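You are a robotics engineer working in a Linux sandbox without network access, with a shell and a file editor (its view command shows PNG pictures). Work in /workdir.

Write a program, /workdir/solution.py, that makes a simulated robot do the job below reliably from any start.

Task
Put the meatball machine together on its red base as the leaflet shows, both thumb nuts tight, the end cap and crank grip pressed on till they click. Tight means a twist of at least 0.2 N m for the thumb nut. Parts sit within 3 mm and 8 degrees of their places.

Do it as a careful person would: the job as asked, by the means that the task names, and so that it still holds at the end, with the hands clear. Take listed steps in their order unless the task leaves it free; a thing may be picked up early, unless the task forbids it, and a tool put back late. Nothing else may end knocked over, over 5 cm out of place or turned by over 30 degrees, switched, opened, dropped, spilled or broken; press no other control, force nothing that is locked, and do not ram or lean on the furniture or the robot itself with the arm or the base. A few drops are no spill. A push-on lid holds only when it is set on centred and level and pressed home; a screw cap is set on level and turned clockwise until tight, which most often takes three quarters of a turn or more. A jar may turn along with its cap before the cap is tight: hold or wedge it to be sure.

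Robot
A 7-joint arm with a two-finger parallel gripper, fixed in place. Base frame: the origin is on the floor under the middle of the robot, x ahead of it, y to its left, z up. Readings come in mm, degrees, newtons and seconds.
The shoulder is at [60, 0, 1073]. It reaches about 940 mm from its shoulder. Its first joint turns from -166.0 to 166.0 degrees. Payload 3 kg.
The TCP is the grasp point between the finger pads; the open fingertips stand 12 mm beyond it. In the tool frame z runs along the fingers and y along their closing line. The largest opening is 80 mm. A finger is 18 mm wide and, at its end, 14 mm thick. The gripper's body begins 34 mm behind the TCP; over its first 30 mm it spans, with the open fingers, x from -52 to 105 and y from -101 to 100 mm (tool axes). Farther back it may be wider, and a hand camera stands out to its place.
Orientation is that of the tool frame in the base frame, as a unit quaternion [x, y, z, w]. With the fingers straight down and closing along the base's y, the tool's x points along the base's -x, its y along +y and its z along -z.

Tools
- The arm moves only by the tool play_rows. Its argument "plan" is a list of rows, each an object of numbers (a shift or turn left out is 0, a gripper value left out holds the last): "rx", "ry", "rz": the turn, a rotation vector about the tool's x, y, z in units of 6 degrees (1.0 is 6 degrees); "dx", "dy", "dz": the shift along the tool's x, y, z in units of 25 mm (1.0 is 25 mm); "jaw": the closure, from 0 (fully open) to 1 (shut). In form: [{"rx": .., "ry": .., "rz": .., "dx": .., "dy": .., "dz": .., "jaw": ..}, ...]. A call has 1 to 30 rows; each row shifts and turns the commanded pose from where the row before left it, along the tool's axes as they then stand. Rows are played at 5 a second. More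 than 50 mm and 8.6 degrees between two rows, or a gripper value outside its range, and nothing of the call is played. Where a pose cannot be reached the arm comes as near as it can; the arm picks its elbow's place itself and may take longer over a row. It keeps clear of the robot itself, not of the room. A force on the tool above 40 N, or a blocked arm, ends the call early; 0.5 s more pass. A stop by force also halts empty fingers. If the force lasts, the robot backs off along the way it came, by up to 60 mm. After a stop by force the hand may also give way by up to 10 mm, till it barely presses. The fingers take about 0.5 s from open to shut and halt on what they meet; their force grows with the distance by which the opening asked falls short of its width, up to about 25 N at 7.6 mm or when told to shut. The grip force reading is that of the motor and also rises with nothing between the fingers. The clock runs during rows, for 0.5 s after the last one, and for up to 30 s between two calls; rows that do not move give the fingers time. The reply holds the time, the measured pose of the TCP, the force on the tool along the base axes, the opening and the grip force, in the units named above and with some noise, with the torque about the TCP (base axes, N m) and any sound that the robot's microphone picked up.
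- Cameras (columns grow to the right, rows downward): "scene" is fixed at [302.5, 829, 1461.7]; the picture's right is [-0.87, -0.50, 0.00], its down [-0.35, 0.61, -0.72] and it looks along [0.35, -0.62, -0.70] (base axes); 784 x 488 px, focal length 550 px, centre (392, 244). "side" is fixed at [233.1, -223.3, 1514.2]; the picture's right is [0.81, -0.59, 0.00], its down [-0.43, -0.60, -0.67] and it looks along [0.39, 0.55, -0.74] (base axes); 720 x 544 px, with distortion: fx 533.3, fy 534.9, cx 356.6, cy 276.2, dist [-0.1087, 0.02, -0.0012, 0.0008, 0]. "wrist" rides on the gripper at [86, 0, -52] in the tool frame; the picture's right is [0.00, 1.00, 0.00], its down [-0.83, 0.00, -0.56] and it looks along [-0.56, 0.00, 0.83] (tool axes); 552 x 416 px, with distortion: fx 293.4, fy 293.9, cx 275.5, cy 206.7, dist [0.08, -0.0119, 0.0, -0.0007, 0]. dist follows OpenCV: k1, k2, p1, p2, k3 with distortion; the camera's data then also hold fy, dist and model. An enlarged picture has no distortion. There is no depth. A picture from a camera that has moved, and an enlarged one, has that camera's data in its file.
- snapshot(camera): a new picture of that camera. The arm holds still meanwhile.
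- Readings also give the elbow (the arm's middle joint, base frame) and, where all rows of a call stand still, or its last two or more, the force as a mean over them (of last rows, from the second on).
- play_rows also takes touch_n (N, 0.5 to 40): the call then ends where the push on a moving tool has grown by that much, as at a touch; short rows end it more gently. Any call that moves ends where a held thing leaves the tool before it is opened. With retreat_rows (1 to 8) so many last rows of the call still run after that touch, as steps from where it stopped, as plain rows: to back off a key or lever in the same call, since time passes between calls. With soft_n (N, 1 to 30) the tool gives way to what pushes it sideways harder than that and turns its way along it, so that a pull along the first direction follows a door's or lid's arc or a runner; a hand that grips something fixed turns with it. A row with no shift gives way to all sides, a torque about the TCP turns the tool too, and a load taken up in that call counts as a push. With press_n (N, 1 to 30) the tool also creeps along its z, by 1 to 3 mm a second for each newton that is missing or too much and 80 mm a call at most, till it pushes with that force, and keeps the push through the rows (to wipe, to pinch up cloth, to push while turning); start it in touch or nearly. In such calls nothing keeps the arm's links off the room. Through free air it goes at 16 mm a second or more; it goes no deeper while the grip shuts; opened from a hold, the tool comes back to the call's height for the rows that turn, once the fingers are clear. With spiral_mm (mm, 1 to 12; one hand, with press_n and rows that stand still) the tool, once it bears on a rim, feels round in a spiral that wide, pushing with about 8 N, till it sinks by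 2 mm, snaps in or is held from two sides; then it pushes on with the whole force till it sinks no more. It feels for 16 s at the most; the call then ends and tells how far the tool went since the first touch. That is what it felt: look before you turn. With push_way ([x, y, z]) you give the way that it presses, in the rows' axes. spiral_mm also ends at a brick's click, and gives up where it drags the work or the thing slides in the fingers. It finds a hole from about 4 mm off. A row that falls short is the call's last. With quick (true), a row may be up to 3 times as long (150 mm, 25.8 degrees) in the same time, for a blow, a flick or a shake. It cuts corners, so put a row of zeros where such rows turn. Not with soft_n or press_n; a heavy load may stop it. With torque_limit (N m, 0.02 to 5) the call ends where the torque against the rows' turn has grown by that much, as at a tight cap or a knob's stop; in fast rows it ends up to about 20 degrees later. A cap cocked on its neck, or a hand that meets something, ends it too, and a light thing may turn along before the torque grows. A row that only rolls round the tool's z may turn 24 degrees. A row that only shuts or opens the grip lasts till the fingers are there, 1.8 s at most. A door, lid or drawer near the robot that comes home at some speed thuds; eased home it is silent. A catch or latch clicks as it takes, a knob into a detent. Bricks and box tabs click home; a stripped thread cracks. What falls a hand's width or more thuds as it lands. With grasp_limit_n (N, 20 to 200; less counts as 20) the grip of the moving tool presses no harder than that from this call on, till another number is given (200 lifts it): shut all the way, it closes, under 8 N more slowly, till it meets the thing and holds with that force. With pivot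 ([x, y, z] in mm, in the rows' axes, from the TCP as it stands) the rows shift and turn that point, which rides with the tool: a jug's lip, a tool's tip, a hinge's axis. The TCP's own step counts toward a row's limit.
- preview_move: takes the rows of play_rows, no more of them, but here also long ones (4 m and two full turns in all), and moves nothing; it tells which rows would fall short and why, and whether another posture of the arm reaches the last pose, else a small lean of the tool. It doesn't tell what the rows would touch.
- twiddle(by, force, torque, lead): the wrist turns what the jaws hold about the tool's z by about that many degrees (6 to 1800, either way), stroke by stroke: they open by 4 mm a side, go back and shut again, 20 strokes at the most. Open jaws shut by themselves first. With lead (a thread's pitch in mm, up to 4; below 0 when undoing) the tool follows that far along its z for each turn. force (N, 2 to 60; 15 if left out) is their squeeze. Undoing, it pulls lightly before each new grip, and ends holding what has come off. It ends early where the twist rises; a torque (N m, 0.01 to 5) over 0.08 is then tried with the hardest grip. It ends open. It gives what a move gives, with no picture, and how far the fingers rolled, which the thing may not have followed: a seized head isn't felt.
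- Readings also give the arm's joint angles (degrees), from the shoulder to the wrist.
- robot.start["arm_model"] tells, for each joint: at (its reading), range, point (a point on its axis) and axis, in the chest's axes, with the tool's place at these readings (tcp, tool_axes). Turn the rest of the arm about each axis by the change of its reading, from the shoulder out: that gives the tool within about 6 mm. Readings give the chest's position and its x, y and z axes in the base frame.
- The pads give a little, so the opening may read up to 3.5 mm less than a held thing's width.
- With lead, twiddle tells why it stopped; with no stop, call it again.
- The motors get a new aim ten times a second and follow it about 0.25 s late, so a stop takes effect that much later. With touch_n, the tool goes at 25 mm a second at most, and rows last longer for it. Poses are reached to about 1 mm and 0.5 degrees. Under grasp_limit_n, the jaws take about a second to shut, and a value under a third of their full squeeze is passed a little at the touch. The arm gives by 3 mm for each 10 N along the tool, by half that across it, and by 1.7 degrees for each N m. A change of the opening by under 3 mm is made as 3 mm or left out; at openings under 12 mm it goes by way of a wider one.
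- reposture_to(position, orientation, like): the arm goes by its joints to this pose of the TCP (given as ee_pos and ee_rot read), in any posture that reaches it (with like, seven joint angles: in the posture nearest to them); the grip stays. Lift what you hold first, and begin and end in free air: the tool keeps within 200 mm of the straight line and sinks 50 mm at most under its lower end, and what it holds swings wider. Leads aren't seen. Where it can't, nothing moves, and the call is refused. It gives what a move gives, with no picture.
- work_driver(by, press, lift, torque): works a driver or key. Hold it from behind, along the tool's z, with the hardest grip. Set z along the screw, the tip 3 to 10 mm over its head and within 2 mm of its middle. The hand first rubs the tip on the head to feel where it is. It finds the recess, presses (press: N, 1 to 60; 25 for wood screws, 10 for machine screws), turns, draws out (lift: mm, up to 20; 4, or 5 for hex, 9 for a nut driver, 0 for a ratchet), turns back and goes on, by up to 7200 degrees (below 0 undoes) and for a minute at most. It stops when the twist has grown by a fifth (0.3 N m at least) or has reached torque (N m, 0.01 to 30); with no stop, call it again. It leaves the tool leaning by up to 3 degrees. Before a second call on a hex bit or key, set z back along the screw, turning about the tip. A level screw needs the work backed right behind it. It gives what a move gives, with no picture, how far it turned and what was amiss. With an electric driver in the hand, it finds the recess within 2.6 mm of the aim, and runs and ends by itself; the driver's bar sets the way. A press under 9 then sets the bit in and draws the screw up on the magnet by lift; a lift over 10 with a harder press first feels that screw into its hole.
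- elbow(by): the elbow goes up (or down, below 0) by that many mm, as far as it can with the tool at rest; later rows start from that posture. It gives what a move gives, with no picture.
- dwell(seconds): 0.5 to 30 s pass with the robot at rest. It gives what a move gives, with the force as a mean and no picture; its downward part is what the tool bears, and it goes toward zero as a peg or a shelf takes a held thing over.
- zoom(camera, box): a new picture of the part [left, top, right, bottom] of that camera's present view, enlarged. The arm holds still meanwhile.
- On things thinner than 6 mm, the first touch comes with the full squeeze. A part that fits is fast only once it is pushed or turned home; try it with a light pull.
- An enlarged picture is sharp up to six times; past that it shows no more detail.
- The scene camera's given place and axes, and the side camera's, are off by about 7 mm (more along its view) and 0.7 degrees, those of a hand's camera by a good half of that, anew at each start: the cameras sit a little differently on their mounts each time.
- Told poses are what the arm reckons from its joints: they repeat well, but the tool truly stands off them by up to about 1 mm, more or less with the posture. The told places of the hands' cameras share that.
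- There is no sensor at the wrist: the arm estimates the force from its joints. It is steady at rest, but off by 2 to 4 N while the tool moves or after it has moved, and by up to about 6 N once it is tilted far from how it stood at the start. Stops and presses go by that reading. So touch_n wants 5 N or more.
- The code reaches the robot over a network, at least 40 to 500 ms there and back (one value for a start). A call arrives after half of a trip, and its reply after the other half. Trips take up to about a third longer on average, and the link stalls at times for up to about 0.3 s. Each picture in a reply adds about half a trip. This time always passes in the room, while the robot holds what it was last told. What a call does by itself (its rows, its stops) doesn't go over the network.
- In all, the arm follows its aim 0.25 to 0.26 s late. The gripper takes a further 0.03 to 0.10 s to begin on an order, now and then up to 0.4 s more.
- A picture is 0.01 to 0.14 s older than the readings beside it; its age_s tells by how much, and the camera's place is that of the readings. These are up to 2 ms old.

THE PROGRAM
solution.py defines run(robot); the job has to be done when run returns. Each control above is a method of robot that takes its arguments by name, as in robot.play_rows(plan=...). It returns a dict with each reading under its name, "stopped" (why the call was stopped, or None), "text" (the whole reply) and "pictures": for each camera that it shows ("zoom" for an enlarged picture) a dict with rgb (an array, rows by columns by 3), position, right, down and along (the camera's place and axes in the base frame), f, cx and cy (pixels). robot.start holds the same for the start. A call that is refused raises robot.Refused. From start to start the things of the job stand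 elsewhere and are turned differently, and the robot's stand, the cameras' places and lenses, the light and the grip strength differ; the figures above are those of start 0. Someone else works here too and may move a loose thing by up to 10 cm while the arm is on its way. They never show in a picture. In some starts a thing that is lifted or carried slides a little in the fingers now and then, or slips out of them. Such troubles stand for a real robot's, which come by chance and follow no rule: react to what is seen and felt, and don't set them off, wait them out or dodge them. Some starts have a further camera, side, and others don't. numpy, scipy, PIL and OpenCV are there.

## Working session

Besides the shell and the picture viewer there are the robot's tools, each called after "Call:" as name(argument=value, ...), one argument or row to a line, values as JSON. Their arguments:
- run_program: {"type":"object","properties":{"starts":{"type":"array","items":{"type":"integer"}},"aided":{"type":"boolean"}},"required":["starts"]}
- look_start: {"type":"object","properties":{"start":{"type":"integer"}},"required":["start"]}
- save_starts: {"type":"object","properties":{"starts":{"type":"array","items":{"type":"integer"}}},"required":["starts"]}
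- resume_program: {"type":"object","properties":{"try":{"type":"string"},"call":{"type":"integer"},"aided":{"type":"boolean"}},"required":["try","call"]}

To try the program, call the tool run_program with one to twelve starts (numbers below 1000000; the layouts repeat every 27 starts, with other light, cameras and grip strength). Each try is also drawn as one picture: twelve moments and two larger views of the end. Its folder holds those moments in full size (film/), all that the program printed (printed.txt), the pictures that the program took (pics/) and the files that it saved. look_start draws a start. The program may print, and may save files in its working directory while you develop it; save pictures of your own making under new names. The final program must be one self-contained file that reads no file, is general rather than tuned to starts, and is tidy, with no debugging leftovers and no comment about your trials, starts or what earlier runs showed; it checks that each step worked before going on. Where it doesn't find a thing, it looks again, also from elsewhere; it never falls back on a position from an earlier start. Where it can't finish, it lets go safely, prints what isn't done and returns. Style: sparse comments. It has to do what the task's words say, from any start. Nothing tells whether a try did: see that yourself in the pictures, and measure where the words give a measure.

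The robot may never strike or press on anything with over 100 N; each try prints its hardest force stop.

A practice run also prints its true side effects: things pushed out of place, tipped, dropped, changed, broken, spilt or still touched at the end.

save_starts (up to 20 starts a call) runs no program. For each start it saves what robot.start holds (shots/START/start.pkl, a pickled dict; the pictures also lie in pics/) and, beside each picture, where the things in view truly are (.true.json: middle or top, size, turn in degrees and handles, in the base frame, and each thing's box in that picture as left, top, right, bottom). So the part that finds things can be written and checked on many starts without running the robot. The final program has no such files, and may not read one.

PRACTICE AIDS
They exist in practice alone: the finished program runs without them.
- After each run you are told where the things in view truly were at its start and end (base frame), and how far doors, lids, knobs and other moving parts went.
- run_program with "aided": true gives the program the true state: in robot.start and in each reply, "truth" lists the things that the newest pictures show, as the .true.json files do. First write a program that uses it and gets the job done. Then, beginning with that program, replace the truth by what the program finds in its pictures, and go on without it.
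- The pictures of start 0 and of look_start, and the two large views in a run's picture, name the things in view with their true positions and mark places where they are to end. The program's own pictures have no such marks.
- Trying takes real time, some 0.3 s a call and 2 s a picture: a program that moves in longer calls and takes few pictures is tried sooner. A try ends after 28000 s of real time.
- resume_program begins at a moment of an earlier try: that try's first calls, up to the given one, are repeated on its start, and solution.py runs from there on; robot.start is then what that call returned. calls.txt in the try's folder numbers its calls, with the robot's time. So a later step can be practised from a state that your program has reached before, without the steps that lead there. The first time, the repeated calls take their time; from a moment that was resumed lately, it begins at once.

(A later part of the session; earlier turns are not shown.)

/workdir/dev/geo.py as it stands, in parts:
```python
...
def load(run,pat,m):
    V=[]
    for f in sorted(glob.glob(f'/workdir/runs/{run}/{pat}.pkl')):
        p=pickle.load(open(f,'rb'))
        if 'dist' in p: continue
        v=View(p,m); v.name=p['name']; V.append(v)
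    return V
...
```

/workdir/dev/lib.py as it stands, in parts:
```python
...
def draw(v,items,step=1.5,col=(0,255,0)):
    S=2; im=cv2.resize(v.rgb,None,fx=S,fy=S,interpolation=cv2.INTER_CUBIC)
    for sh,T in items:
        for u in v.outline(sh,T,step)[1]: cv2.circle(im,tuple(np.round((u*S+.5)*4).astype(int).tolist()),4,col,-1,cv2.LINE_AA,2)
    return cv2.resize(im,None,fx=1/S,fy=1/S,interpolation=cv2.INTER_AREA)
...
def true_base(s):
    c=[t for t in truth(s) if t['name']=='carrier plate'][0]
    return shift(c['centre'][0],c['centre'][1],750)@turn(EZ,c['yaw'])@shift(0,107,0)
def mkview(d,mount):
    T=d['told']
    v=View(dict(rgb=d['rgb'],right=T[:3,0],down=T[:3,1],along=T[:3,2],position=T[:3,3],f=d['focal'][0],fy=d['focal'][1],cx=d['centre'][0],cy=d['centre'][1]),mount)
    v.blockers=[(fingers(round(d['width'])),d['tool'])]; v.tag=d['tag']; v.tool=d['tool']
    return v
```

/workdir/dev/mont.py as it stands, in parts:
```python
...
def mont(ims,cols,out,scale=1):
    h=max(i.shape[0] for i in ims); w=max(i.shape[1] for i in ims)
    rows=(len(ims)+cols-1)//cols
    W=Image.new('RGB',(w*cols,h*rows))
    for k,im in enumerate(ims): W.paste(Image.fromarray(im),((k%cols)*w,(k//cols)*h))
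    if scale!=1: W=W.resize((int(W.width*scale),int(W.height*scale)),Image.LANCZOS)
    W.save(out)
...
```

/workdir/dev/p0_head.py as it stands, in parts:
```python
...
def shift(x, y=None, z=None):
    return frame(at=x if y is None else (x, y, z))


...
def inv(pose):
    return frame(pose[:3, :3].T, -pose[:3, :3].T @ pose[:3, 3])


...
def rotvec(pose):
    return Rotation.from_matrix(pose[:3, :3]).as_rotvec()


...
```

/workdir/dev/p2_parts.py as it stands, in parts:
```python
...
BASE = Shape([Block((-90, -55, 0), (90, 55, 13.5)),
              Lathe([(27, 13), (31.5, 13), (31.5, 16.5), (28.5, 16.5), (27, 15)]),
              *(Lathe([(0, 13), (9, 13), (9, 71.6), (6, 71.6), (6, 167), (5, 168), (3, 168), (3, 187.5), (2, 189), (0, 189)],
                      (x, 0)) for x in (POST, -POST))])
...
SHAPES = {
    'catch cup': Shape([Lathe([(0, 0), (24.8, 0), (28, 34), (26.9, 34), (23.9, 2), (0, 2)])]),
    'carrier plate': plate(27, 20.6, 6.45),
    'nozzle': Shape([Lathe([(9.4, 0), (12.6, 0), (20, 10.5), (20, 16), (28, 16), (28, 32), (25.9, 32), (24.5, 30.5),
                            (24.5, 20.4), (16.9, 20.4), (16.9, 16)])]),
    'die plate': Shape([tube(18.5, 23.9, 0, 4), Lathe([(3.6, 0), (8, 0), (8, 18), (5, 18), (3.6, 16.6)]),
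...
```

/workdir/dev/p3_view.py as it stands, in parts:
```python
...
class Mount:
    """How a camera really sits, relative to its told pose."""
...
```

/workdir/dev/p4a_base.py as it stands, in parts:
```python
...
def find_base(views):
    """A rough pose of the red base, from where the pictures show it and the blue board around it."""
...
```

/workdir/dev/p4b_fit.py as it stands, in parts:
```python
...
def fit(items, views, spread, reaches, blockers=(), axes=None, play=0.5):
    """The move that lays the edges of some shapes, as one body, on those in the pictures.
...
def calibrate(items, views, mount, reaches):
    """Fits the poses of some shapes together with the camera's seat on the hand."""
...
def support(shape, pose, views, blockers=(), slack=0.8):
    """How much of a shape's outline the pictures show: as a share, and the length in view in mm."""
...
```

Call:
run_program(
  starts=[1,2,3,4,5,6,7,8,10,11,12,13],
)

```text
start 1: the program ran to its end; ended at 49 s after 50 calls; force stops 0; side effects: none; picture: runs/007_start1/film.png
truly, at the start (base frame, mm): catch cup middle [82.0, 577.0, 763.0], turned 40.0 degrees; carrier plate middle [253.0, 550.0, 766.0], turned -45.0 degrees; nozzle middle [78.0, 832.0, 766.0], turned -154.0 degrees; die plate middle [13.0, 651.0, 756.0], turned 121.0 degrees; barrel middle [191.0, 700.0, 776.0], turned -45.0 degrees; feed spindle middle [325.0, 859.0, 757.0], turned 5.0 degrees; hopper middle [244.0, 781.0, 765.0], turned -45.0 degrees; bridge bar middle [206.0, 503.0, 766.0], turned -45.0 degrees; bearing bush middle [566.0, 483.0, 762.0], turned -176.0 degrees; crank middle [308.0, 433.0, 767.0], turned -129.0 degrees; thumb nut middle [492.0, 387.0, 757.0], turned -10.0 degrees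; thumb nut middle [405.0, 397.0, 757.0], turned -33.0 degrees; end cap middle [438.0, 311.0, 758.0], turned -45.0 degrees; crank grip middle [371.0, 263.0, 751.0], turned 95.0 degrees; blue work board middle [304.0, 601.0, 760.0], turned -45.0 degrees; machine base middle [329.0, 626.0, 844.0], turned -45.0 degrees
truly, at the end (base frame, mm): catch cup middle [82.0, 577.0, 763.0], turned 40.0 degrees; carrier plate middle [253.0, 550.0, 766.0], turned -45.0 degrees; nozzle middle [78.0, 832.0, 766.0], turned -154.0 degrees; die plate middle [13.0, 651.0, 756.0], turned 121.0 degrees; barrel middle [191.0, 700.0, 776.0], turned -45.0 degrees; feed spindle middle [325.0, 859.0, 757.0], turned 5.0 degrees; hopper middle [244.0, 781.0, 765.0], turned -45.0 degrees; bridge bar middle [206.0, 503.0, 766.0], turned -45.0 degrees; bearing bush middle [566.0, 483.0, 762.0], turned -176.0 degrees; crank middle [308.0, 433.0, 767.0], turned -129.0 degrees; thumb nut middle [492.0, 387.0, 757.0], turned -10.0 degrees; thumb nut middle [405.0, 397.0, 757.0], turned -33.0 degrees; end cap middle [438.0, 311.0, 758.0], turned -45.0 degrees; crank grip middle [371.0, 263.0, 751.0], turned 95.0 degrees; machine base middle [329.0, 626.0, 844.0], turned -45.0 degrees; blue work board middle [304.0, 601.0, 760.0], turned -45.0 degrees

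start 2: the program ran to its end; ended at 41 s after 50 calls; force stops 0; side effects: none; picture: runs/007_start2/film.png
truly, at the start (base frame, mm): catch cup middle [173.0, 459.0, 767.0], turned -148.0 degrees; carrier plate middle [324.0, 409.0, 766.0], turned -45.0 degrees; nozzle middle [39.0, 541.0, 756.0], turned 49.0 degrees; die plate middle [83.0, 630.0, 763.0], turned 38.0 degrees; barrel middle [185.0, 687.0, 776.0], turned -111.0 degrees; feed spindle middle [112.0, 600.0, 768.0], turned 68.0 degrees; hopper middle [308.0, 636.0, 765.0], turned -132.0 degrees; bridge bar middle [277.0, 362.0, 766.0], turned -45.0 degrees; bearing bush middle [455.0, 286.0, 762.0], turned -12.0 degrees; crank middle [585.0, 447.0, 767.0], turned -63.0 degrees; thumb nut middle [383.0, 299.0, 757.0], turned -41.0 degrees; thumb nut middle [539.0, 322.0, 757.0], turned -3.0 degrees; end cap middle [509.0, 170.0, 758.0], turned -45.0 degrees; crank grip middle [491.0, 352.0, 761.0], turned 31.0 degrees; machine base middle [400.0, 484.0, 844.0], turned -45.0 degrees; blue work board middle [375.0, 460.0, 760.0], turned -45.0 degrees
truly, at the end (base frame, mm): catch cup middle [173.0, 459.0, 767.0], turned -148.0 degrees; carrier plate middle [324.0, 409.0, 766.0], turned -45.0 degrees; nozzle middle [39.0, 541.0, 756.0], turned 49.0 degrees; die plate middle [83.0, 630.0, 763.0], turned 38.0 degrees; barrel middle [185.0, 687.0, 776.0], turned -111.0 degrees; feed spindle middle [112.0, 600.0, 768.0], turned 68.0 degrees; hopper middle [308.0, 636.0, 765.0], turned -132.0 degrees; bridge bar middle [277.0, 362.0, 766.0], turned -45.0 degrees; bearing bush middle [455.0, 286.0, 762.0], turned -12.0 degrees; crank middle [585.0, 447.0, 767.0], turned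 -63.0 degrees; thumb nut middle [383.0, 299.0, 757.0], turned -41.0 degrees; thumb nut middle [539.0, 322.0, 757.0], turned -3.0 degrees; end cap middle [509.0, 170.0, 758.0], turned -45.0 degrees; crank grip middle [491.0, 352.0, 761.0], turned 31.0 degrees; machine base middle [400.0, 484.0, 844.0], turned -45.0 degrees; blue work board middle [375.0, 460.0, 760.0], turned -45.0 degrees

start 3: the program ran to its end; ended at 35 s after 50 calls; force stops 0; side effects: none; picture: runs/007_start3/film.png
truly, at the start (base frame, mm): catch cup middle [147.0, 670.0, 767.0], turned -51.0 degrees; carrier plate middle [289.0, 515.0, 766.0], turned -45.0 degrees; nozzle middle [49.0, 607.0, 760.0], turned 70.0 degrees; die plate middle [42.0, 707.0, 767.0], turned -45.0 degrees; barrel middle [254.0, 678.0, 776.0], turned 0.0 degrees; feed spindle middle [153.0, 850.0, 765.0], turned -70.0 degrees; hopper middle [237.0, 825.0, 765.0], turned -45.0 degrees; bridge bar middle [242.0, 468.0, 766.0], turned -45.0 degrees; bearing bush middle [520.0, 539.0, 762.0], turned -71.0 degrees; crank middle [466.0, 652.0, 767.0], turned 149.0 degrees; thumb nut middle [515.0, 433.0, 757.0], turned -133.0 degrees; thumb nut middle [532.0, 381.0, 757.0], turned -8.0 degrees; end cap middle [474.0, 276.0, 758.0], turned -45.0 degrees; crank grip middle [576.0, 501.0, 761.0], turned 130.0 degrees; machine base middle [364.0, 590.0, 844.0], turned -45.0 degrees; blue work board middle [339.0, 566.0, 760.0], turned -45.0 degrees
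truly, at the end (base frame, mm): catch cup middle [147.0, 670.0, 767.0], turned -51.0 degrees; carrier plate middle [289.0, 515.0, 766.0], turned -45.0 degrees; nozzle middle [49.0, 607.0, 760.0], turned 70.0 degrees; die plate middle [42.0, 707.0, 767.0], turned -45.0 degrees; barrel middle [254.0, 678.0, 776.0], turned 0.0 degrees; feed spindle middle [153.0, 850.0, 765.0], turned -70.0 degrees; hopper middle [237.0, 825.0, 765.0], turned -45.0 degrees; bridge bar middle [242.0, 468.0, 766.0], turned -45.0 degrees; bearing bush middle [520.0, 539.0, 762.0], turned -71.0 degrees; crank middle [466.0, 652.0, 767.0], turned 149.0 degrees; thumb nut middle [515.0, 433.0, 757.0], turned -133.0 degrees; thumb nut middle [532.0, 381.0, 757.0], turned -8.0 degrees; end cap middle [474.0, 276.0, 758.0], turned -45.0 degrees; crank grip middle [576.0, 501.0, 761.0], turned 130.0 degrees; machine base middle [364.0, 590.0, 844.0], turned -45.0 degrees; blue work board middle [339.0, 566.0, 760.0], turned -45.0 degrees

start 4: the program ran to its end; ended at 45 s after 51 calls; force stops 0; side effects: none; picture: runs/007_start4/film.png
truly, at the start (base frame, mm): catch cup middle [829.0, 334.0, 767.0], turned 165.0 degrees; carrier plate middle [618.0, 260.0, 766.0], turned -90.0 degrees; nozzle middle [566.0, 531.0, 767.0], turned 83.0 degrees; die plate middle [512.0, 602.0, 755.0], turned 81.0 degrees; barrel middle [504.0, 400.0, 771.0], turned -176.0 degrees; feed spindle middle [564.0, 579.0, 771.0], turned 49.0 degrees; hopper middle [775.0, 430.0, 765.0], turned -90.0 degrees; bridge bar middle [552.0, 260.0, 766.0], turned -90.0 degrees; bearing bush middle [742.0, 1.0, 762.0], turned -32.0 degrees; crank middle [755.0, 66.0, 775.0], turned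 38.0 degrees; thumb nut middle [555.0, 39.0, 757.0], turned -76.0 degrees; thumb nut middle [538.0, 85.0, 757.0], turned -93.0 degrees; end cap middle [659.0, -33.0, 758.0], turned 69.0 degrees; crank grip middle [620.0, 52.0, 761.0], turned 54.0 degrees
truly, at the end (base frame, mm): catch cup middle [829.0, 334.0, 767.0], turned 165.0 degrees; carrier plate middle [618.0, 260.0, 766.0], turned -90.0 degrees; nozzle middle [566.0, 531.0, 767.0], turned 83.0 degrees; die plate middle [512.0, 602.0, 755.0], turned 81.0 degrees; barrel middle [504.0, 400.0, 771.0], turned -176.0 degrees; feed spindle middle [564.0, 579.0, 771.0], turned 49.0 degrees; hopper middle [775.0, 430.0, 765.0], turned -90.0 degrees; bridge bar middle [552.0, 260.0, 766.0], turned -90.0 degrees; bearing bush middle [742.0, 1.0, 762.0], turned -32.0 degrees; crank middle [755.0, 66.0, 775.0], turned 38.0 degrees; thumb nut middle [555.0, 39.0, 757.0], turned -76.0 degrees; thumb nut middle [538.0, 85.0, 757.0], turned -93.0 degrees; end cap middle [659.0, -33.0, 758.0], turned 69.0 degrees; crank grip middle [620.0, 52.0, 761.0], turned 54.0 degrees; machine base middle [725.0, 260.0, 844.0], turned -90.0 degrees; blue work board middle [690.0, 260.0, 760.0], turned -90.0 degrees

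start 5: the program ran to its end; ended at 54 s after 51 calls; force stops 0; side effects: none; picture: runs/007_start5/film.png
truly, at the start (base frame, mm): catch cup middle [358.0, 389.0, 762.0], turned 106.0 degrees; carrier plate middle [468.0, 260.0, 766.0], turned -90.0 degrees; nozzle middle [430.0, 490.0, 768.0], turned -90.0 degrees; die plate middle [650.0, 438.0, 759.0], turned 82.0 degrees; barrel middle [354.0, 509.0, 766.0], turned -37.0 degrees; feed spindle middle [563.0, 420.0, 765.0], turned 143.0 degrees; hopper middle [538.0, 586.0, 765.0], turned -174.0 degrees; bridge bar middle [402.0, 260.0, 766.0], turned -90.0 degrees; bearing bush middle [691.0, 82.0, 762.0], turned -157.0 degrees; crank middle [390.0, 109.0, 767.0], turned 141.0 degrees; thumb nut middle [552.0, 78.0, 757.0], turned 101.0 degrees; thumb nut middle [638.0, 17.0, 757.0], turned 123.0 degrees; end cap middle [430.0, -40.0, 758.0], turned -90.0 degrees; crank grip middle [564.0, 16.0, 761.0], turned 66.0 degrees; machine base middle [575.0, 260.0, 844.0], turned -90.0 degrees; blue work board middle [540.0, 260.0, 760.0], turned -90.0 degrees
truly, at the end (base frame, mm): catch cup middle [358.0, 389.0, 762.0], turned 106.0 degrees; carrier plate middle [468.0, 260.0, 766.0], turned -90.0 degrees; nozzle middle [430.0, 490.0, 768.0], turned -90.0 degrees; die plate middle [650.0, 438.0, 759.0], turned 82.0 degrees; barrel middle [354.0, 509.0, 766.0], turned -37.0 degrees; feed spindle middle [563.0, 420.0, 765.0], turned 143.0 degrees; hopper middle [538.0, 586.0, 765.0], turned -174.0 degrees; bridge bar middle [402.0, 260.0, 766.0], turned -90.0 degrees; bearing bush middle [691.0, 82.0, 762.0], turned -157.0 degrees; crank middle [390.0, 109.0, 767.0], turned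 141.0 degrees; thumb nut middle [552.0, 78.0, 757.0], turned 101.0 degrees; thumb nut middle [638.0, 17.0, 757.0], turned 123.0 degrees; end cap middle [430.0, -40.0, 758.0], turned -90.0 degrees; crank grip middle [564.0, 16.0, 761.0], turned 66.0 degrees; machine base middle [575.0, 260.0, 844.0], turned -90.0 degrees; blue work board middle [540.0, 260.0, 760.0], turned -90.0 degrees

start 6: the program ran to its end; ended at 33 s after 50 calls; force stops 0; side effects: none; picture: runs/007_start6/film.png
truly, at the start (base frame, mm): catch cup middle [159.0, 457.0, 767.0], turned -39.0 degrees; carrier plate middle [324.0, 409.0, 766.0], turned -45.0 degrees; nozzle middle [119.0, 679.0, 766.0], turned -71.0 degrees; die plate middle [55.0, 537.0, 756.0], turned -44.0 degrees; barrel middle [233.0, 564.0, 776.0], turned -170.0 degrees; feed spindle middle [216.0, 815.0, 762.0], turned -148.0 degrees; hopper middle [315.0, 640.0, 765.0], turned -45.0 degrees; bridge bar middle [277.0, 362.0, 766.0], turned -45.0 degrees; bearing bush middle [506.0, 546.0, 762.0], turned -8.0 degrees; crank middle [573.0, 439.0, 767.0], turned 105.0 degrees; thumb nut middle [476.0, 248.0, 757.0], turned 63.0 degrees; thumb nut middle [454.0, 157.0, 757.0], turned -17.0 degrees; end cap middle [573.0, 238.0, 758.0], turned 172.0 degrees; crank grip middle [516.0, 292.0, 761.0], turned -5.0 degrees; red t-shirt middle [29.0, 809.0, 784.0], its own corners (two of the hem, then the upper outer ends) [[101.0, 748.0, 743.0], [8.0, 803.0, 742.0], [177.0, 843.0, 752.0], [35.0, 718.0, 741.0]], the middle of its top edge [-27.0, 910.0, 745.0], 12% lying open
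truly, at the end (base frame, mm): catch cup middle [159.0, 457.0, 767.0], turned -39.0 degrees; carrier plate middle [324.0, 409.0, 766.0], turned -45.0 degrees; nozzle middle [119.0, 679.0, 766.0], turned -71.0 degrees; die plate middle [55.0, 537.0, 756.0], turned -44.0 degrees; barrel middle [233.0, 564.0, 776.0], turned -170.0 degrees; feed spindle middle [216.0, 815.0, 762.0], turned -148.0 degrees; hopper middle [315.0, 640.0, 765.0], turned -45.0 degrees; bridge bar middle [277.0, 362.0, 766.0], turned -45.0 degrees; bearing bush middle [506.0, 546.0, 762.0], turned -8.0 degrees; crank middle [573.0, 439.0, 767.0], turned 105.0 degrees; thumb nut middle [476.0, 248.0, 757.0], turned 63.0 degrees; thumb nut middle [454.0, 157.0, 757.0], turned -17.0 degrees; end cap middle [573.0, 238.0, 758.0], turned 172.0 degrees; crank grip middle [516.0, 292.0, 761.0], turned -5.0 degrees; machine base middle [400.0, 484.0, 844.0], turned -45.0 degrees; blue work board middle [375.0, 460.0, 760.0], turned -45.0 degrees

start 7: the program ran to its end; ended at 41 s after 51 calls; force stops 0; side effects: none; picture: runs/007_start7/film.png
truly, at the start (base frame, mm): catch cup middle [122.0, 600.0, 767.0], turned -136.0 degrees; carrier plate middle [253.0, 550.0, 766.0], turned -45.0 degrees; nozzle middle [64.0, 686.0, 768.0], turned -45.0 degrees; die plate middle [28.0, 774.0, 759.0], turned 82.0 degrees; barrel middle [161.0, 721.0, 776.0], turned 41.0 degrees; feed spindle middle [173.0, 823.0, 765.0], turned 118.0 degrees; hopper middle [244.0, 781.0, 765.0], turned -45.0 degrees; bridge bar middle [206.0, 503.0, 766.0], turned -45.0 degrees; bearing bush middle [444.0, 431.0, 762.0], turned -98.0 degrees; crank middle [399.0, 694.0, 767.0], turned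 118.0 degrees; thumb nut middle [375.0, 374.0, 757.0], turned 67.0 degrees; thumb nut middle [412.0, 345.0, 757.0], turned -33.0 degrees; end cap middle [414.0, 284.0, 758.0], turned 92.0 degrees; crank grip middle [301.0, 447.0, 761.0], turned 80.0 degrees
truly, at the end (base frame, mm): catch cup middle [122.0, 600.0, 767.0], turned -136.0 degrees; carrier plate middle [253.0, 550.0, 766.0], turned -45.0 degrees; nozzle middle [64.0, 686.0, 768.0], turned -45.0 degrees; die plate middle [28.0, 774.0, 759.0], turned 82.0 degrees; barrel middle [161.0, 721.0, 776.0], turned 41.0 degrees; feed spindle middle [173.0, 823.0, 765.0], turned 118.0 degrees; hopper middle [244.0, 781.0, 765.0], turned -45.0 degrees; bridge bar middle [206.0, 503.0, 766.0], turned -45.0 degrees; bearing bush middle [444.0, 431.0, 762.0], turned -98.0 degrees; crank middle [399.0, 694.0, 767.0], turned 118.0 degrees; thumb nut middle [375.0, 374.0, 757.0], turned 67.0 degrees; thumb nut middle [412.0, 345.0, 757.0], turned -33.0 degrees; end cap middle [414.0, 284.0, 758.0], turned 92.0 degrees; crank grip middle [301.0, 447.0, 761.0], turned 80.0 degrees; machine base middle [329.0, 626.0, 844.0], turned -45.0 degrees; blue work board middle [304.0, 601.0, 760.0], turned -45.0 degrees

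start 8: the program ran to its end; ended at 32 s after 50 calls; force stops 0; side effects: none; picture: runs/007_start8/film.png
truly, at the start (base frame, mm): catch cup middle [165.0, 503.0, 767.0], turned -132.0 degrees; carrier plate middle [324.0, 409.0, 766.0], turned -45.0 degrees; nozzle middle [27.0, 553.0, 760.0], turned 18.0 degrees; die plate middle [262.0, 576.0, 759.0], turned -91.0 degrees; barrel middle [133.0, 667.0, 776.0], turned -130.0 degrees; feed spindle middle [166.0, 666.0, 768.0], turned 1.0 degrees; hopper middle [317.0, 674.0, 765.0], turned 53.0 degrees; bridge bar middle [277.0, 362.0, 766.0], turned -45.0 degrees; bearing bush middle [572.0, 463.0, 762.0], turned 15.0 degrees; crank middle [569.0, 371.0, 772.0], turned 82.0 degrees; thumb nut middle [520.0, 215.0, 757.0], turned 79.0 degrees; thumb nut middle [419.0, 204.0, 757.0], turned 80.0 degrees; end cap middle [509.0, 170.0, 758.0], turned -45.0 degrees; crank grip middle [602.0, 522.0, 751.0], turned -158.0 degrees; machine base middle [400.0, 484.0, 844.0], turned -45.0 degrees; blue work board middle [375.0, 460.0, 760.0], turned -45.0 degrees
truly, at the end (base frame, mm): catch cup middle [165.0, 503.0, 767.0], turned -132.0 degrees; carrier plate middle [324.0, 409.0, 766.0], turned -45.0 degrees; nozzle middle [27.0, 553.0, 760.0], turned 18.0 degrees; die plate middle [262.0, 576.0, 759.0], turned -91.0 degrees; barrel middle [133.0, 667.0, 776.0], turned -130.0 degrees; feed spindle middle [166.0, 666.0, 768.0], turned 1.0 degrees; hopper middle [317.0, 674.0, 765.0], turned 53.0 degrees; bridge bar middle [277.0, 362.0, 766.0], turned -45.0 degrees; bearing bush middle [572.0, 463.0, 762.0], turned 15.0 degrees; crank middle [569.0, 371.0, 772.0], turned 82.0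 degrees; thumb nut middle [520.0, 215.0, 757.0], turned 79.0 degrees; thumb nut middle [419.0, 204.0, 757.0], turned 80.0 degrees; end cap middle [509.0, 170.0, 758.0], turned -45.0 degrees; crank grip middle [602.0, 522.0, 751.0], turned -158.0 degrees; machine base middle [400.0, 484.0, 844.0], turned -45.0 degrees; blue work board middle [375.0, 460.0, 760.0], turned -45.0 degrees

start 10: the program ran to its end; ended at 35 s after 50 calls; force stops 0; side effects: none; picture: runs/007_start10/film.png
truly, at the start (base frame, mm): catch cup middle [230.0, 590.0, 767.0], turned -26.0 degrees; carrier plate middle [324.0, 479.0, 766.0], turned -45.0 degrees; nozzle middle [134.0, 615.0, 768.0], turned -45.0 degrees; die plate middle [49.0, 634.0, 759.0], turned -69.0 degrees; barrel middle [255.0, 803.0, 776.0], turned 152.0 degrees; feed spindle middle [203.0, 776.0, 765.0], turned -54.0 degrees; hopper middle [315.0, 711.0, 765.0], turned -45.0 degrees; bridge bar middle [277.0, 433.0, 766.0], turned -45.0 degrees; bearing bush middle [634.0, 479.0, 762.0], turned 19.0 degrees; crank middle [413.0, 362.0, 767.0], turned 165.0 degrees; thumb nut middle [470.0, 218.0, 757.0], turned 157.0 degrees; thumb nut middle [585.0, 516.0, 757.0], turned 81.0 degrees; end cap middle [509.0, 240.0, 758.0], turned -45.0 degrees; crank grip middle [456.0, 284.0, 761.0], turned 20.0 degrees
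truly, at the end (base frame, mm): catch cup middle [230.0, 590.0, 767.0], turned -26.0 degrees; carrier plate middle [324.0, 479.0, 766.0], turned -45.0 degrees; nozzle middle [134.0, 615.0, 768.0], turned -45.0 degrees; die plate middle [49.0, 634.0, 759.0], turned -69.0 degrees; barrel middle [255.0, 803.0, 776.0], turned 152.0 degrees; feed spindle middle [203.0, 776.0, 765.0], turned -54.0 degrees; hopper middle [315.0, 711.0, 765.0], turned -45.0 degrees; bridge bar middle [277.0, 433.0, 766.0], turned -45.0 degrees; bearing bush middle [634.0, 479.0, 762.0], turned 19.0 degrees; crank middle [413.0, 362.0, 767.0], turned 165.0 degrees; thumb nut middle [470.0, 218.0, 757.0], turned 157.0 degrees; thumb nut middle [585.0, 516.0, 757.0], turned 81.0 degrees; end cap middle [509.0, 240.0, 758.0], turned -45.0 degrees; crank grip middle [456.0, 284.0, 761.0], turned 20.0 degrees; machine base middle [400.0, 555.0, 844.0], turned -45.0 degrees; blue work board middle [375.0, 530.0, 760.0], turned -45.0 degrees

start 11: the program ran to its end; ended at 44 s after 51 calls; force stops 0; side effects: none; picture: runs/007_start11/film.png
truly, at the start (base frame, mm): catch cup middle [204.0, 778.0, 767.0], turned 167.0 degrees; carrier plate middle [395.0, 479.0, 766.0], turned -45.0 degrees; nozzle middle [264.0, 540.0, 766.0], turned -58.0 degrees; die plate middle [127.0, 595.0, 754.0], turned -8.0 degrees; barrel middle [303.0, 787.0, 776.0], turned -138.0 degrees; feed spindle middle [156.0, 783.0, 767.0], turned -11.0 degrees; hopper middle [336.0, 646.0, 765.0], turned 126.0 degrees; bridge bar middle [348.0, 433.0, 766.0], turned -45.0 degrees; bearing bush middle [616.0, 535.0, 762.0], turned -109.0 degrees; crank middle [548.0, 629.0, 767.0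], turned -41.0 degrees; thumb nut middle [670.0, 491.0, 757.0], turned -96.0 degrees; thumb nut middle [665.0, 400.0, 757.0], turned 122.0 degrees; end cap middle [580.0, 240.0, 758.0], turned -45.0 degrees; crank grip middle [713.0, 444.0, 761.0], turned 105.0 degrees
truly, at the end (base frame, mm): catch cup middle [204.0, 778.0, 767.0], turned 167.0 degrees; carrier plate middle [395.0, 479.0, 766.0], turned -45.0 degrees; nozzle middle [264.0, 540.0, 766.0], turned -58.0 degrees; die plate middle [127.0, 595.0, 754.0], turned -8.0 degrees; barrel middle [303.0, 787.0, 776.0], turned -138.0 degrees; feed spindle middle [156.0, 783.0, 767.0], turned -11.0 degrees; hopper middle [336.0, 646.0, 765.0], turned 126.0 degrees; bridge bar middle [348.0, 433.0, 766.0], turned -45.0 degrees; bearing bush middle [616.0, 535.0, 762.0], turned -109.0 degrees; crank middle [548.0, 629.0, 767.0], turned -41.0 degrees; thumb nut middle [670.0, 491.0, 757.0], turned -96.0 degrees; thumb nut middle [665.0, 400.0, 757.0], turned 122.0 degrees; end cap middle [580.0, 240.0, 758.0], turned -45.0 degrees; crank grip middle [713.0, 444.0, 761.0], turned 105.0 degrees; machine base middle [470.0, 555.0, 844.0], turned -45.0 degrees; blue work board middle [445.0, 530.0, 760.0], turned -45.0 degrees

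start 12: the program ran to its end; ended at 43 s after 50 calls; force stops 0; side effects: none; picture: runs/007_start12/film.png
truly, at the start (base frame, mm): catch cup middle [631.0, 406.0, 767.0], turned 2.0 degrees; carrier plate middle [568.0, 60.0, 766.0], turned -90.0 degrees; nozzle middle [530.0, 290.0, 768.0], turned -90.0 degrees; die plate middle [552.0, 370.0, 765.0], turned 98.0 degrees; barrel middle [650.0, 239.0, 776.0], turned -133.0 degrees; feed spindle middle [661.0, 183.0, 765.0], turned -41.0 degrees; hopper middle [761.0, 325.0, 765.0], turned -72.0 degrees; bridge bar middle [502.0, 60.0, 766.0], turned -90.0 degrees; bearing bush middle [772.0, -128.0, 762.0], turned 24.0 degrees; crank middle [679.0, -97.0, 767.0], turned 0.0 degrees; thumb nut middle [560.0, -95.0, 757.0], turned 83.0 degrees; thumb nut middle [533.0, -51.0, 757.0], turned -80.0 degrees; end cap middle [530.0, -240.0, 758.0], turned -90.0 degrees; crank grip middle [594.0, -230.0, 761.0], turned -85.0 degrees; blue work board middle [640.0, 60.0, 760.0], turned -90.0 degrees; machine base middle [675.0, 60.0, 844.0], turned -90.0 degrees
truly, at the end (base frame, mm): catch cup middle [631.0, 406.0, 767.0], turned 2.0 degrees; carrier plate middle [568.0, 60.0, 766.0], turned -90.0 degrees; nozzle middle [530.0, 290.0, 768.0], turned -90.0 degrees; die plate middle [552.0, 370.0, 765.0], turned 98.0 degrees; barrel middle [650.0, 239.0, 776.0], turned -133.0 degrees; feed spindle middle [661.0, 183.0, 765.0], turned -41.0 degrees; hopper middle [761.0, 325.0, 765.0], turned -72.0 degrees; bridge bar middle [502.0, 60.0, 766.0], turned -90.0 degrees; bearing bush middle [772.0, -128.0, 762.0], turned 24.0 degrees; crank middle [679.0, -97.0, 767.0], turned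 0.0 degrees; thumb nut middle [560.0, -95.0, 757.0], turned 83.0 degrees; thumb nut middle [533.0, -51.0, 757.0], turned -80.0 degrees; end cap middle [530.0, -240.0, 758.0], turned -90.0 degrees; crank grip middle [594.0, -230.0, 761.0], turned -85.0 degrees; machine base middle [675.0, 60.0, 844.0], turned -90.0 degrees; blue work board middle [640.0, 60.0, 760.0], turned -90.0 degrees

start 13: the program ran to its end; ended at 62 s after 50 calls; force stops 0; side effects: none; picture: runs/007_start13/film.png
truly, at the start (base frame, mm): catch cup middle [156.0, 523.0, 767.0], turned -45.0 degrees; carrier plate middle [288.0, 444.0, 766.0], turned -45.0 degrees; nozzle middle [99.0, 580.0, 768.0], turned -45.0 degrees; die plate middle [315.0, 729.0, 759.0], turned 3.0 degrees; barrel middle [194.0, 735.0, 776.0], turned -13.0 degrees; feed spindle middle [185.0, 467.0, 772.0], turned -73.0 degrees; hopper middle [227.0, 606.0, 765.0], turned -33.0 degrees; bridge bar middle [242.0, 397.0, 766.0], turned -45.0 degrees; bearing bush middle [472.0, 574.0, 762.0], turned 62.0 degrees; crank middle [536.0, 331.0, 767.0], turned -107.0 degrees; thumb nut middle [391.0, 368.0, 757.0], turned -68.0 degrees; thumb nut middle [452.0, 400.0, 757.0], turned -35.0 degrees; end cap middle [479.0, 225.0, 758.0], turned -111.0 degrees; crank grip middle [539.0, 540.0, 757.0], turned 107.0 degrees
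truly, at the end (base frame, mm): catch cup middle [156.0, 523.0, 767.0], turned -45.0 degrees; carrier plate middle [288.0, 444.0, 766.0], turned -45.0 degrees; nozzle middle [99.0, 580.0, 768.0], turned -45.0 degrees; die plate middle [315.0, 729.0, 759.0], turned 3.0 degrees; barrel middle [194.0, 735.0, 776.0], turned -13.0 degrees; feed spindle middle [185.0, 467.0, 772.0], turned -73.0 degrees; hopper middle [227.0, 606.0, 765.0], turned -33.0 degrees; bridge bar middle [242.0, 397.0, 766.0], turned -45.0 degrees; bearing bush middle [472.0, 574.0, 762.0], turned 62.0 degrees; crank middle [536.0, 331.0, 767.0], turned -107.0 degrees; thumb nut middle [391.0, 368.0, 757.0], turned -68.0 degrees; thumb nut middle [452.0, 400.0, 757.0], turned -35.0 degrees; end cap middle [479.0, 225.0, 758.0], turned -111.0 degrees; crank grip middle [539.0, 540.0, 757.0], turned 107.0 degrees; machine base middle [364.0, 520.0, 844.0], turned -45.0 degrees; blue work board middle [339.0, 495.0, 760.0], turned -45.0 degrees
```

```bash
cd /workdir/dev; cat >> lib.py <<'EOF'
def survey(s):
    D=pickle.load(open(glob.glob(f'/workdir/runs/00[67]_start{s}/survey.pkl')[0],'rb'))
    m=Mount(); return D['base'],[mkview(d,m) for d in D['views']],m
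EOF
cat > t_cal.py <<'EOF'
from lib import *
out={}
for s in map(int,sys.argv[1:]):
    t0=time.time()
    b0,V,m=survey(s); tb=true_base(s)
    S=[v for v in V if v.tag[0]=='s']; C=[v for v in V if v.tag[0]=='c']
    b=find_base(S); e0=(inv(tb)@b)[:3,3]
    items=lambda b:[(BASE,b),(SHAPES['carrier plate'],b@shift(0,-107,12)),(SHAPES['bridge bar'],b@shift(0,-173,12))]
    b=fit(items(b),S,(.5,.5,3,10,10,3),(8,6,4,3),play=3)@b
    P=calibrate(items(b),V,m,(5,4,3,2,1.5,1,1,.7))
    d=inv(tb)@P[0]
    print(s,len(V),e0,'base',d[:3,3],np.degrees(rotvec(d)),'car',(inv(P[0])@P[1])[:3,3],'bri',(inv(P[0])@P[2])[:3,3],'fix',m.fix[:3,3],np.degrees(rotvec(m.fix)),'sup %.2f'%support(BASE,P[0],V)[0],'%.1f'%(time.time()-t0))
    pickle.dump((P,m.fix),open(f'/tmp/cal{s}.pkl','wb'))
EOF
export OMP_NUM_THREADS=1 OPENBLAS_NUM_THREADS=1; python3 t_cal.py 0 1 2 3 4 5 6 > /tmp/o1 & python3 t_cal.py 7 8 9 10 11 12 13 >/tmp/o2; wait; cat /tmp/o1 /tmp/o2
```

```text
0 10 [0. 0. 0.] base [-0.44  0.21 -0.91] [-0.2   0.06  0.19] car [   0.11 -107.36   10.83] bri [   0.09 -173.52   10.88] fix [-0.49  1.01 -0.67] [-0.16  0.18  0.01] sup 0.40 3.3
1 10 [1.41 0.48 0.  ] base [ 1.01  1.8  -1.4 ] [ 0.2  -0.06 -0.14] car [   0.41 -107.25   11.07] bri [   0.46 -173.91   12.91] fix [ 0.67 -0.76 -3.26] [-0.27  0.13 -0.06] sup 0.37 3.1
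2 10 [-0.    0.48  0.  ] base [-0.58  0.4   1.31] [0.19 0.1  0.04] car [  -0.05 -107.21   11.09] bri [  -0.06 -173.12   11.26] fix [-0.88  1.24 -0.33] [-0.11  0.04 -0.15] sup 0.60 3.0
3 10 [-2.83 -3.76  0.  ] base [-1.02 -2.37 -3.2 ] [-0.16 -0.1   0.12] car [  -0.2  -106.21   11.59] bri [  -0.15 -172.51   12.07] fix [ 0.66  0.51 -1.23] [ 0.3  -0.09 -0.07] sup 0.34 3.0
4 10 [0. 0. 0.] base [ 1.22  0.26 -1.35] [ 0.37 -0.18 -0.28] car [   0.59 -106.58   12.3 ] bri [   0.34 -172.84   11.53] fix [-0.11  2.3  -1.02] [ 0.15  0.12 -0.  ] sup 0.31 3.2
5 10 [ 5. -5.  0.] base [ 3.1  -2.32 -1.2 ] [-0.21 -0.05  0.3 ] car [  -0.07 -107.19   11.28] bri [  -0.01 -172.87   11.21] fix [ 0.39 -0.02 -1.1 ] [-0.18  0.23  0.33] sup 0.31 3.1
6 10 [ 0.   -6.59  0.  ] base [ 0.5  -3.44 -1.24] [ 0.05 -0.05 -0.03] car [  -0.01 -107.39   11.44] bri [   0.08 -173.58   12.21] fix [-1.86 -1.68 -1.25] [-0.35 -0.05  0.08] sup 0.44 3.0
7 10 [1.41 0.48 0.  ] base [-0.07  0.08 -1.25] [-0.08  0.14  0.4 ] car [  -0.84 -107.11   12.21] bri [  -0.97 -172.75   12.45] fix [-0.47 -0.87  1.35] [0.2  0.11 0.03] sup 0.31 3.3
8 10 [-0.    0.48  0.  ] base [-0.8   0.99  1.06] [ 0.01 -0.02 -0.01] car [  -0.01 -107.22   11.06] bri [  -0.06 -173.13   10.84] fix [0.37 0.62 3.69] [-0.01 -0.05 -0.27] sup 0.59 3.2
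9 10 [0. 0. 0.] base [ 0.6  -0.81 -1.17] [-0.07  0.12  0.05] car [   0.02 -107.23   11.09] bri [  -0.08 -173.05   11.17] fix [ 3.56 -0.68 -1.18] [-0.25 -0.18 -0.03] sup 0.47 3.3
10 10 [0.   0.48 0.  ] base [ 0.46  1.3  -3.77] [-0.07 -0.05  0.22] car [   0.08 -106.99   11.54] bri [   0.03 -172.68   11.76] fix [-0.26  0.14 -4.27] [-0.05 -0.2   0.  ] sup 0.38 3.0
11 10 [-0.71 -0.23  0.  ] base [-0.36  0.47  2.33] [ 0.01 -0.02  0.01] car [   0.07 -107.18   11.07] bri [  -0.02 -173.19   11.09] fix [ 0.49 -2.36  5.34] [-0.13 -0.05 -0.32] sup 0.54 3.1
12 10 [ 5. -5.  0.] base [ 3.89 -2.57 -3.8 ] [0.01 0.18 0.16] car [  -0.08 -108.15   11.98] bri [  -0.09 -173.13   12.47] fix [-1.24  0.84 -3.93] [-0.15  0.1  -0.02] sup 0.35 3.1
13 10 [ 4.24 -2.35  0.  ] base [ 2.98 -0.33 -2.26] [-0.14  0.13 -0.01] car [  -0.15 -107.69   10.7 ] bri [   0.09 -173.14   10.4 ] fix [-1.91  0.51 -5.76] [-0.25  0.21  0.09] sup 0.36 2.9
```

```bash
cd /workdir/dev; cat > t.py <<'EOF'
from lib import *
s=int(sys.argv[1])
b0,V,m=survey(s); P,m.fix=pickle.load(open(f'/tmp/cal{s}.pkl','rb'))
it=list(zip((BASE,SHAPES['carrier plate'],SHAPES['bridge bar']),P))
mont([draw(v,it,3) for v in V[6:]],2,'/tmp/a.png',1)
EOF
python3 t.py 12
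```

```text
(no output)
```

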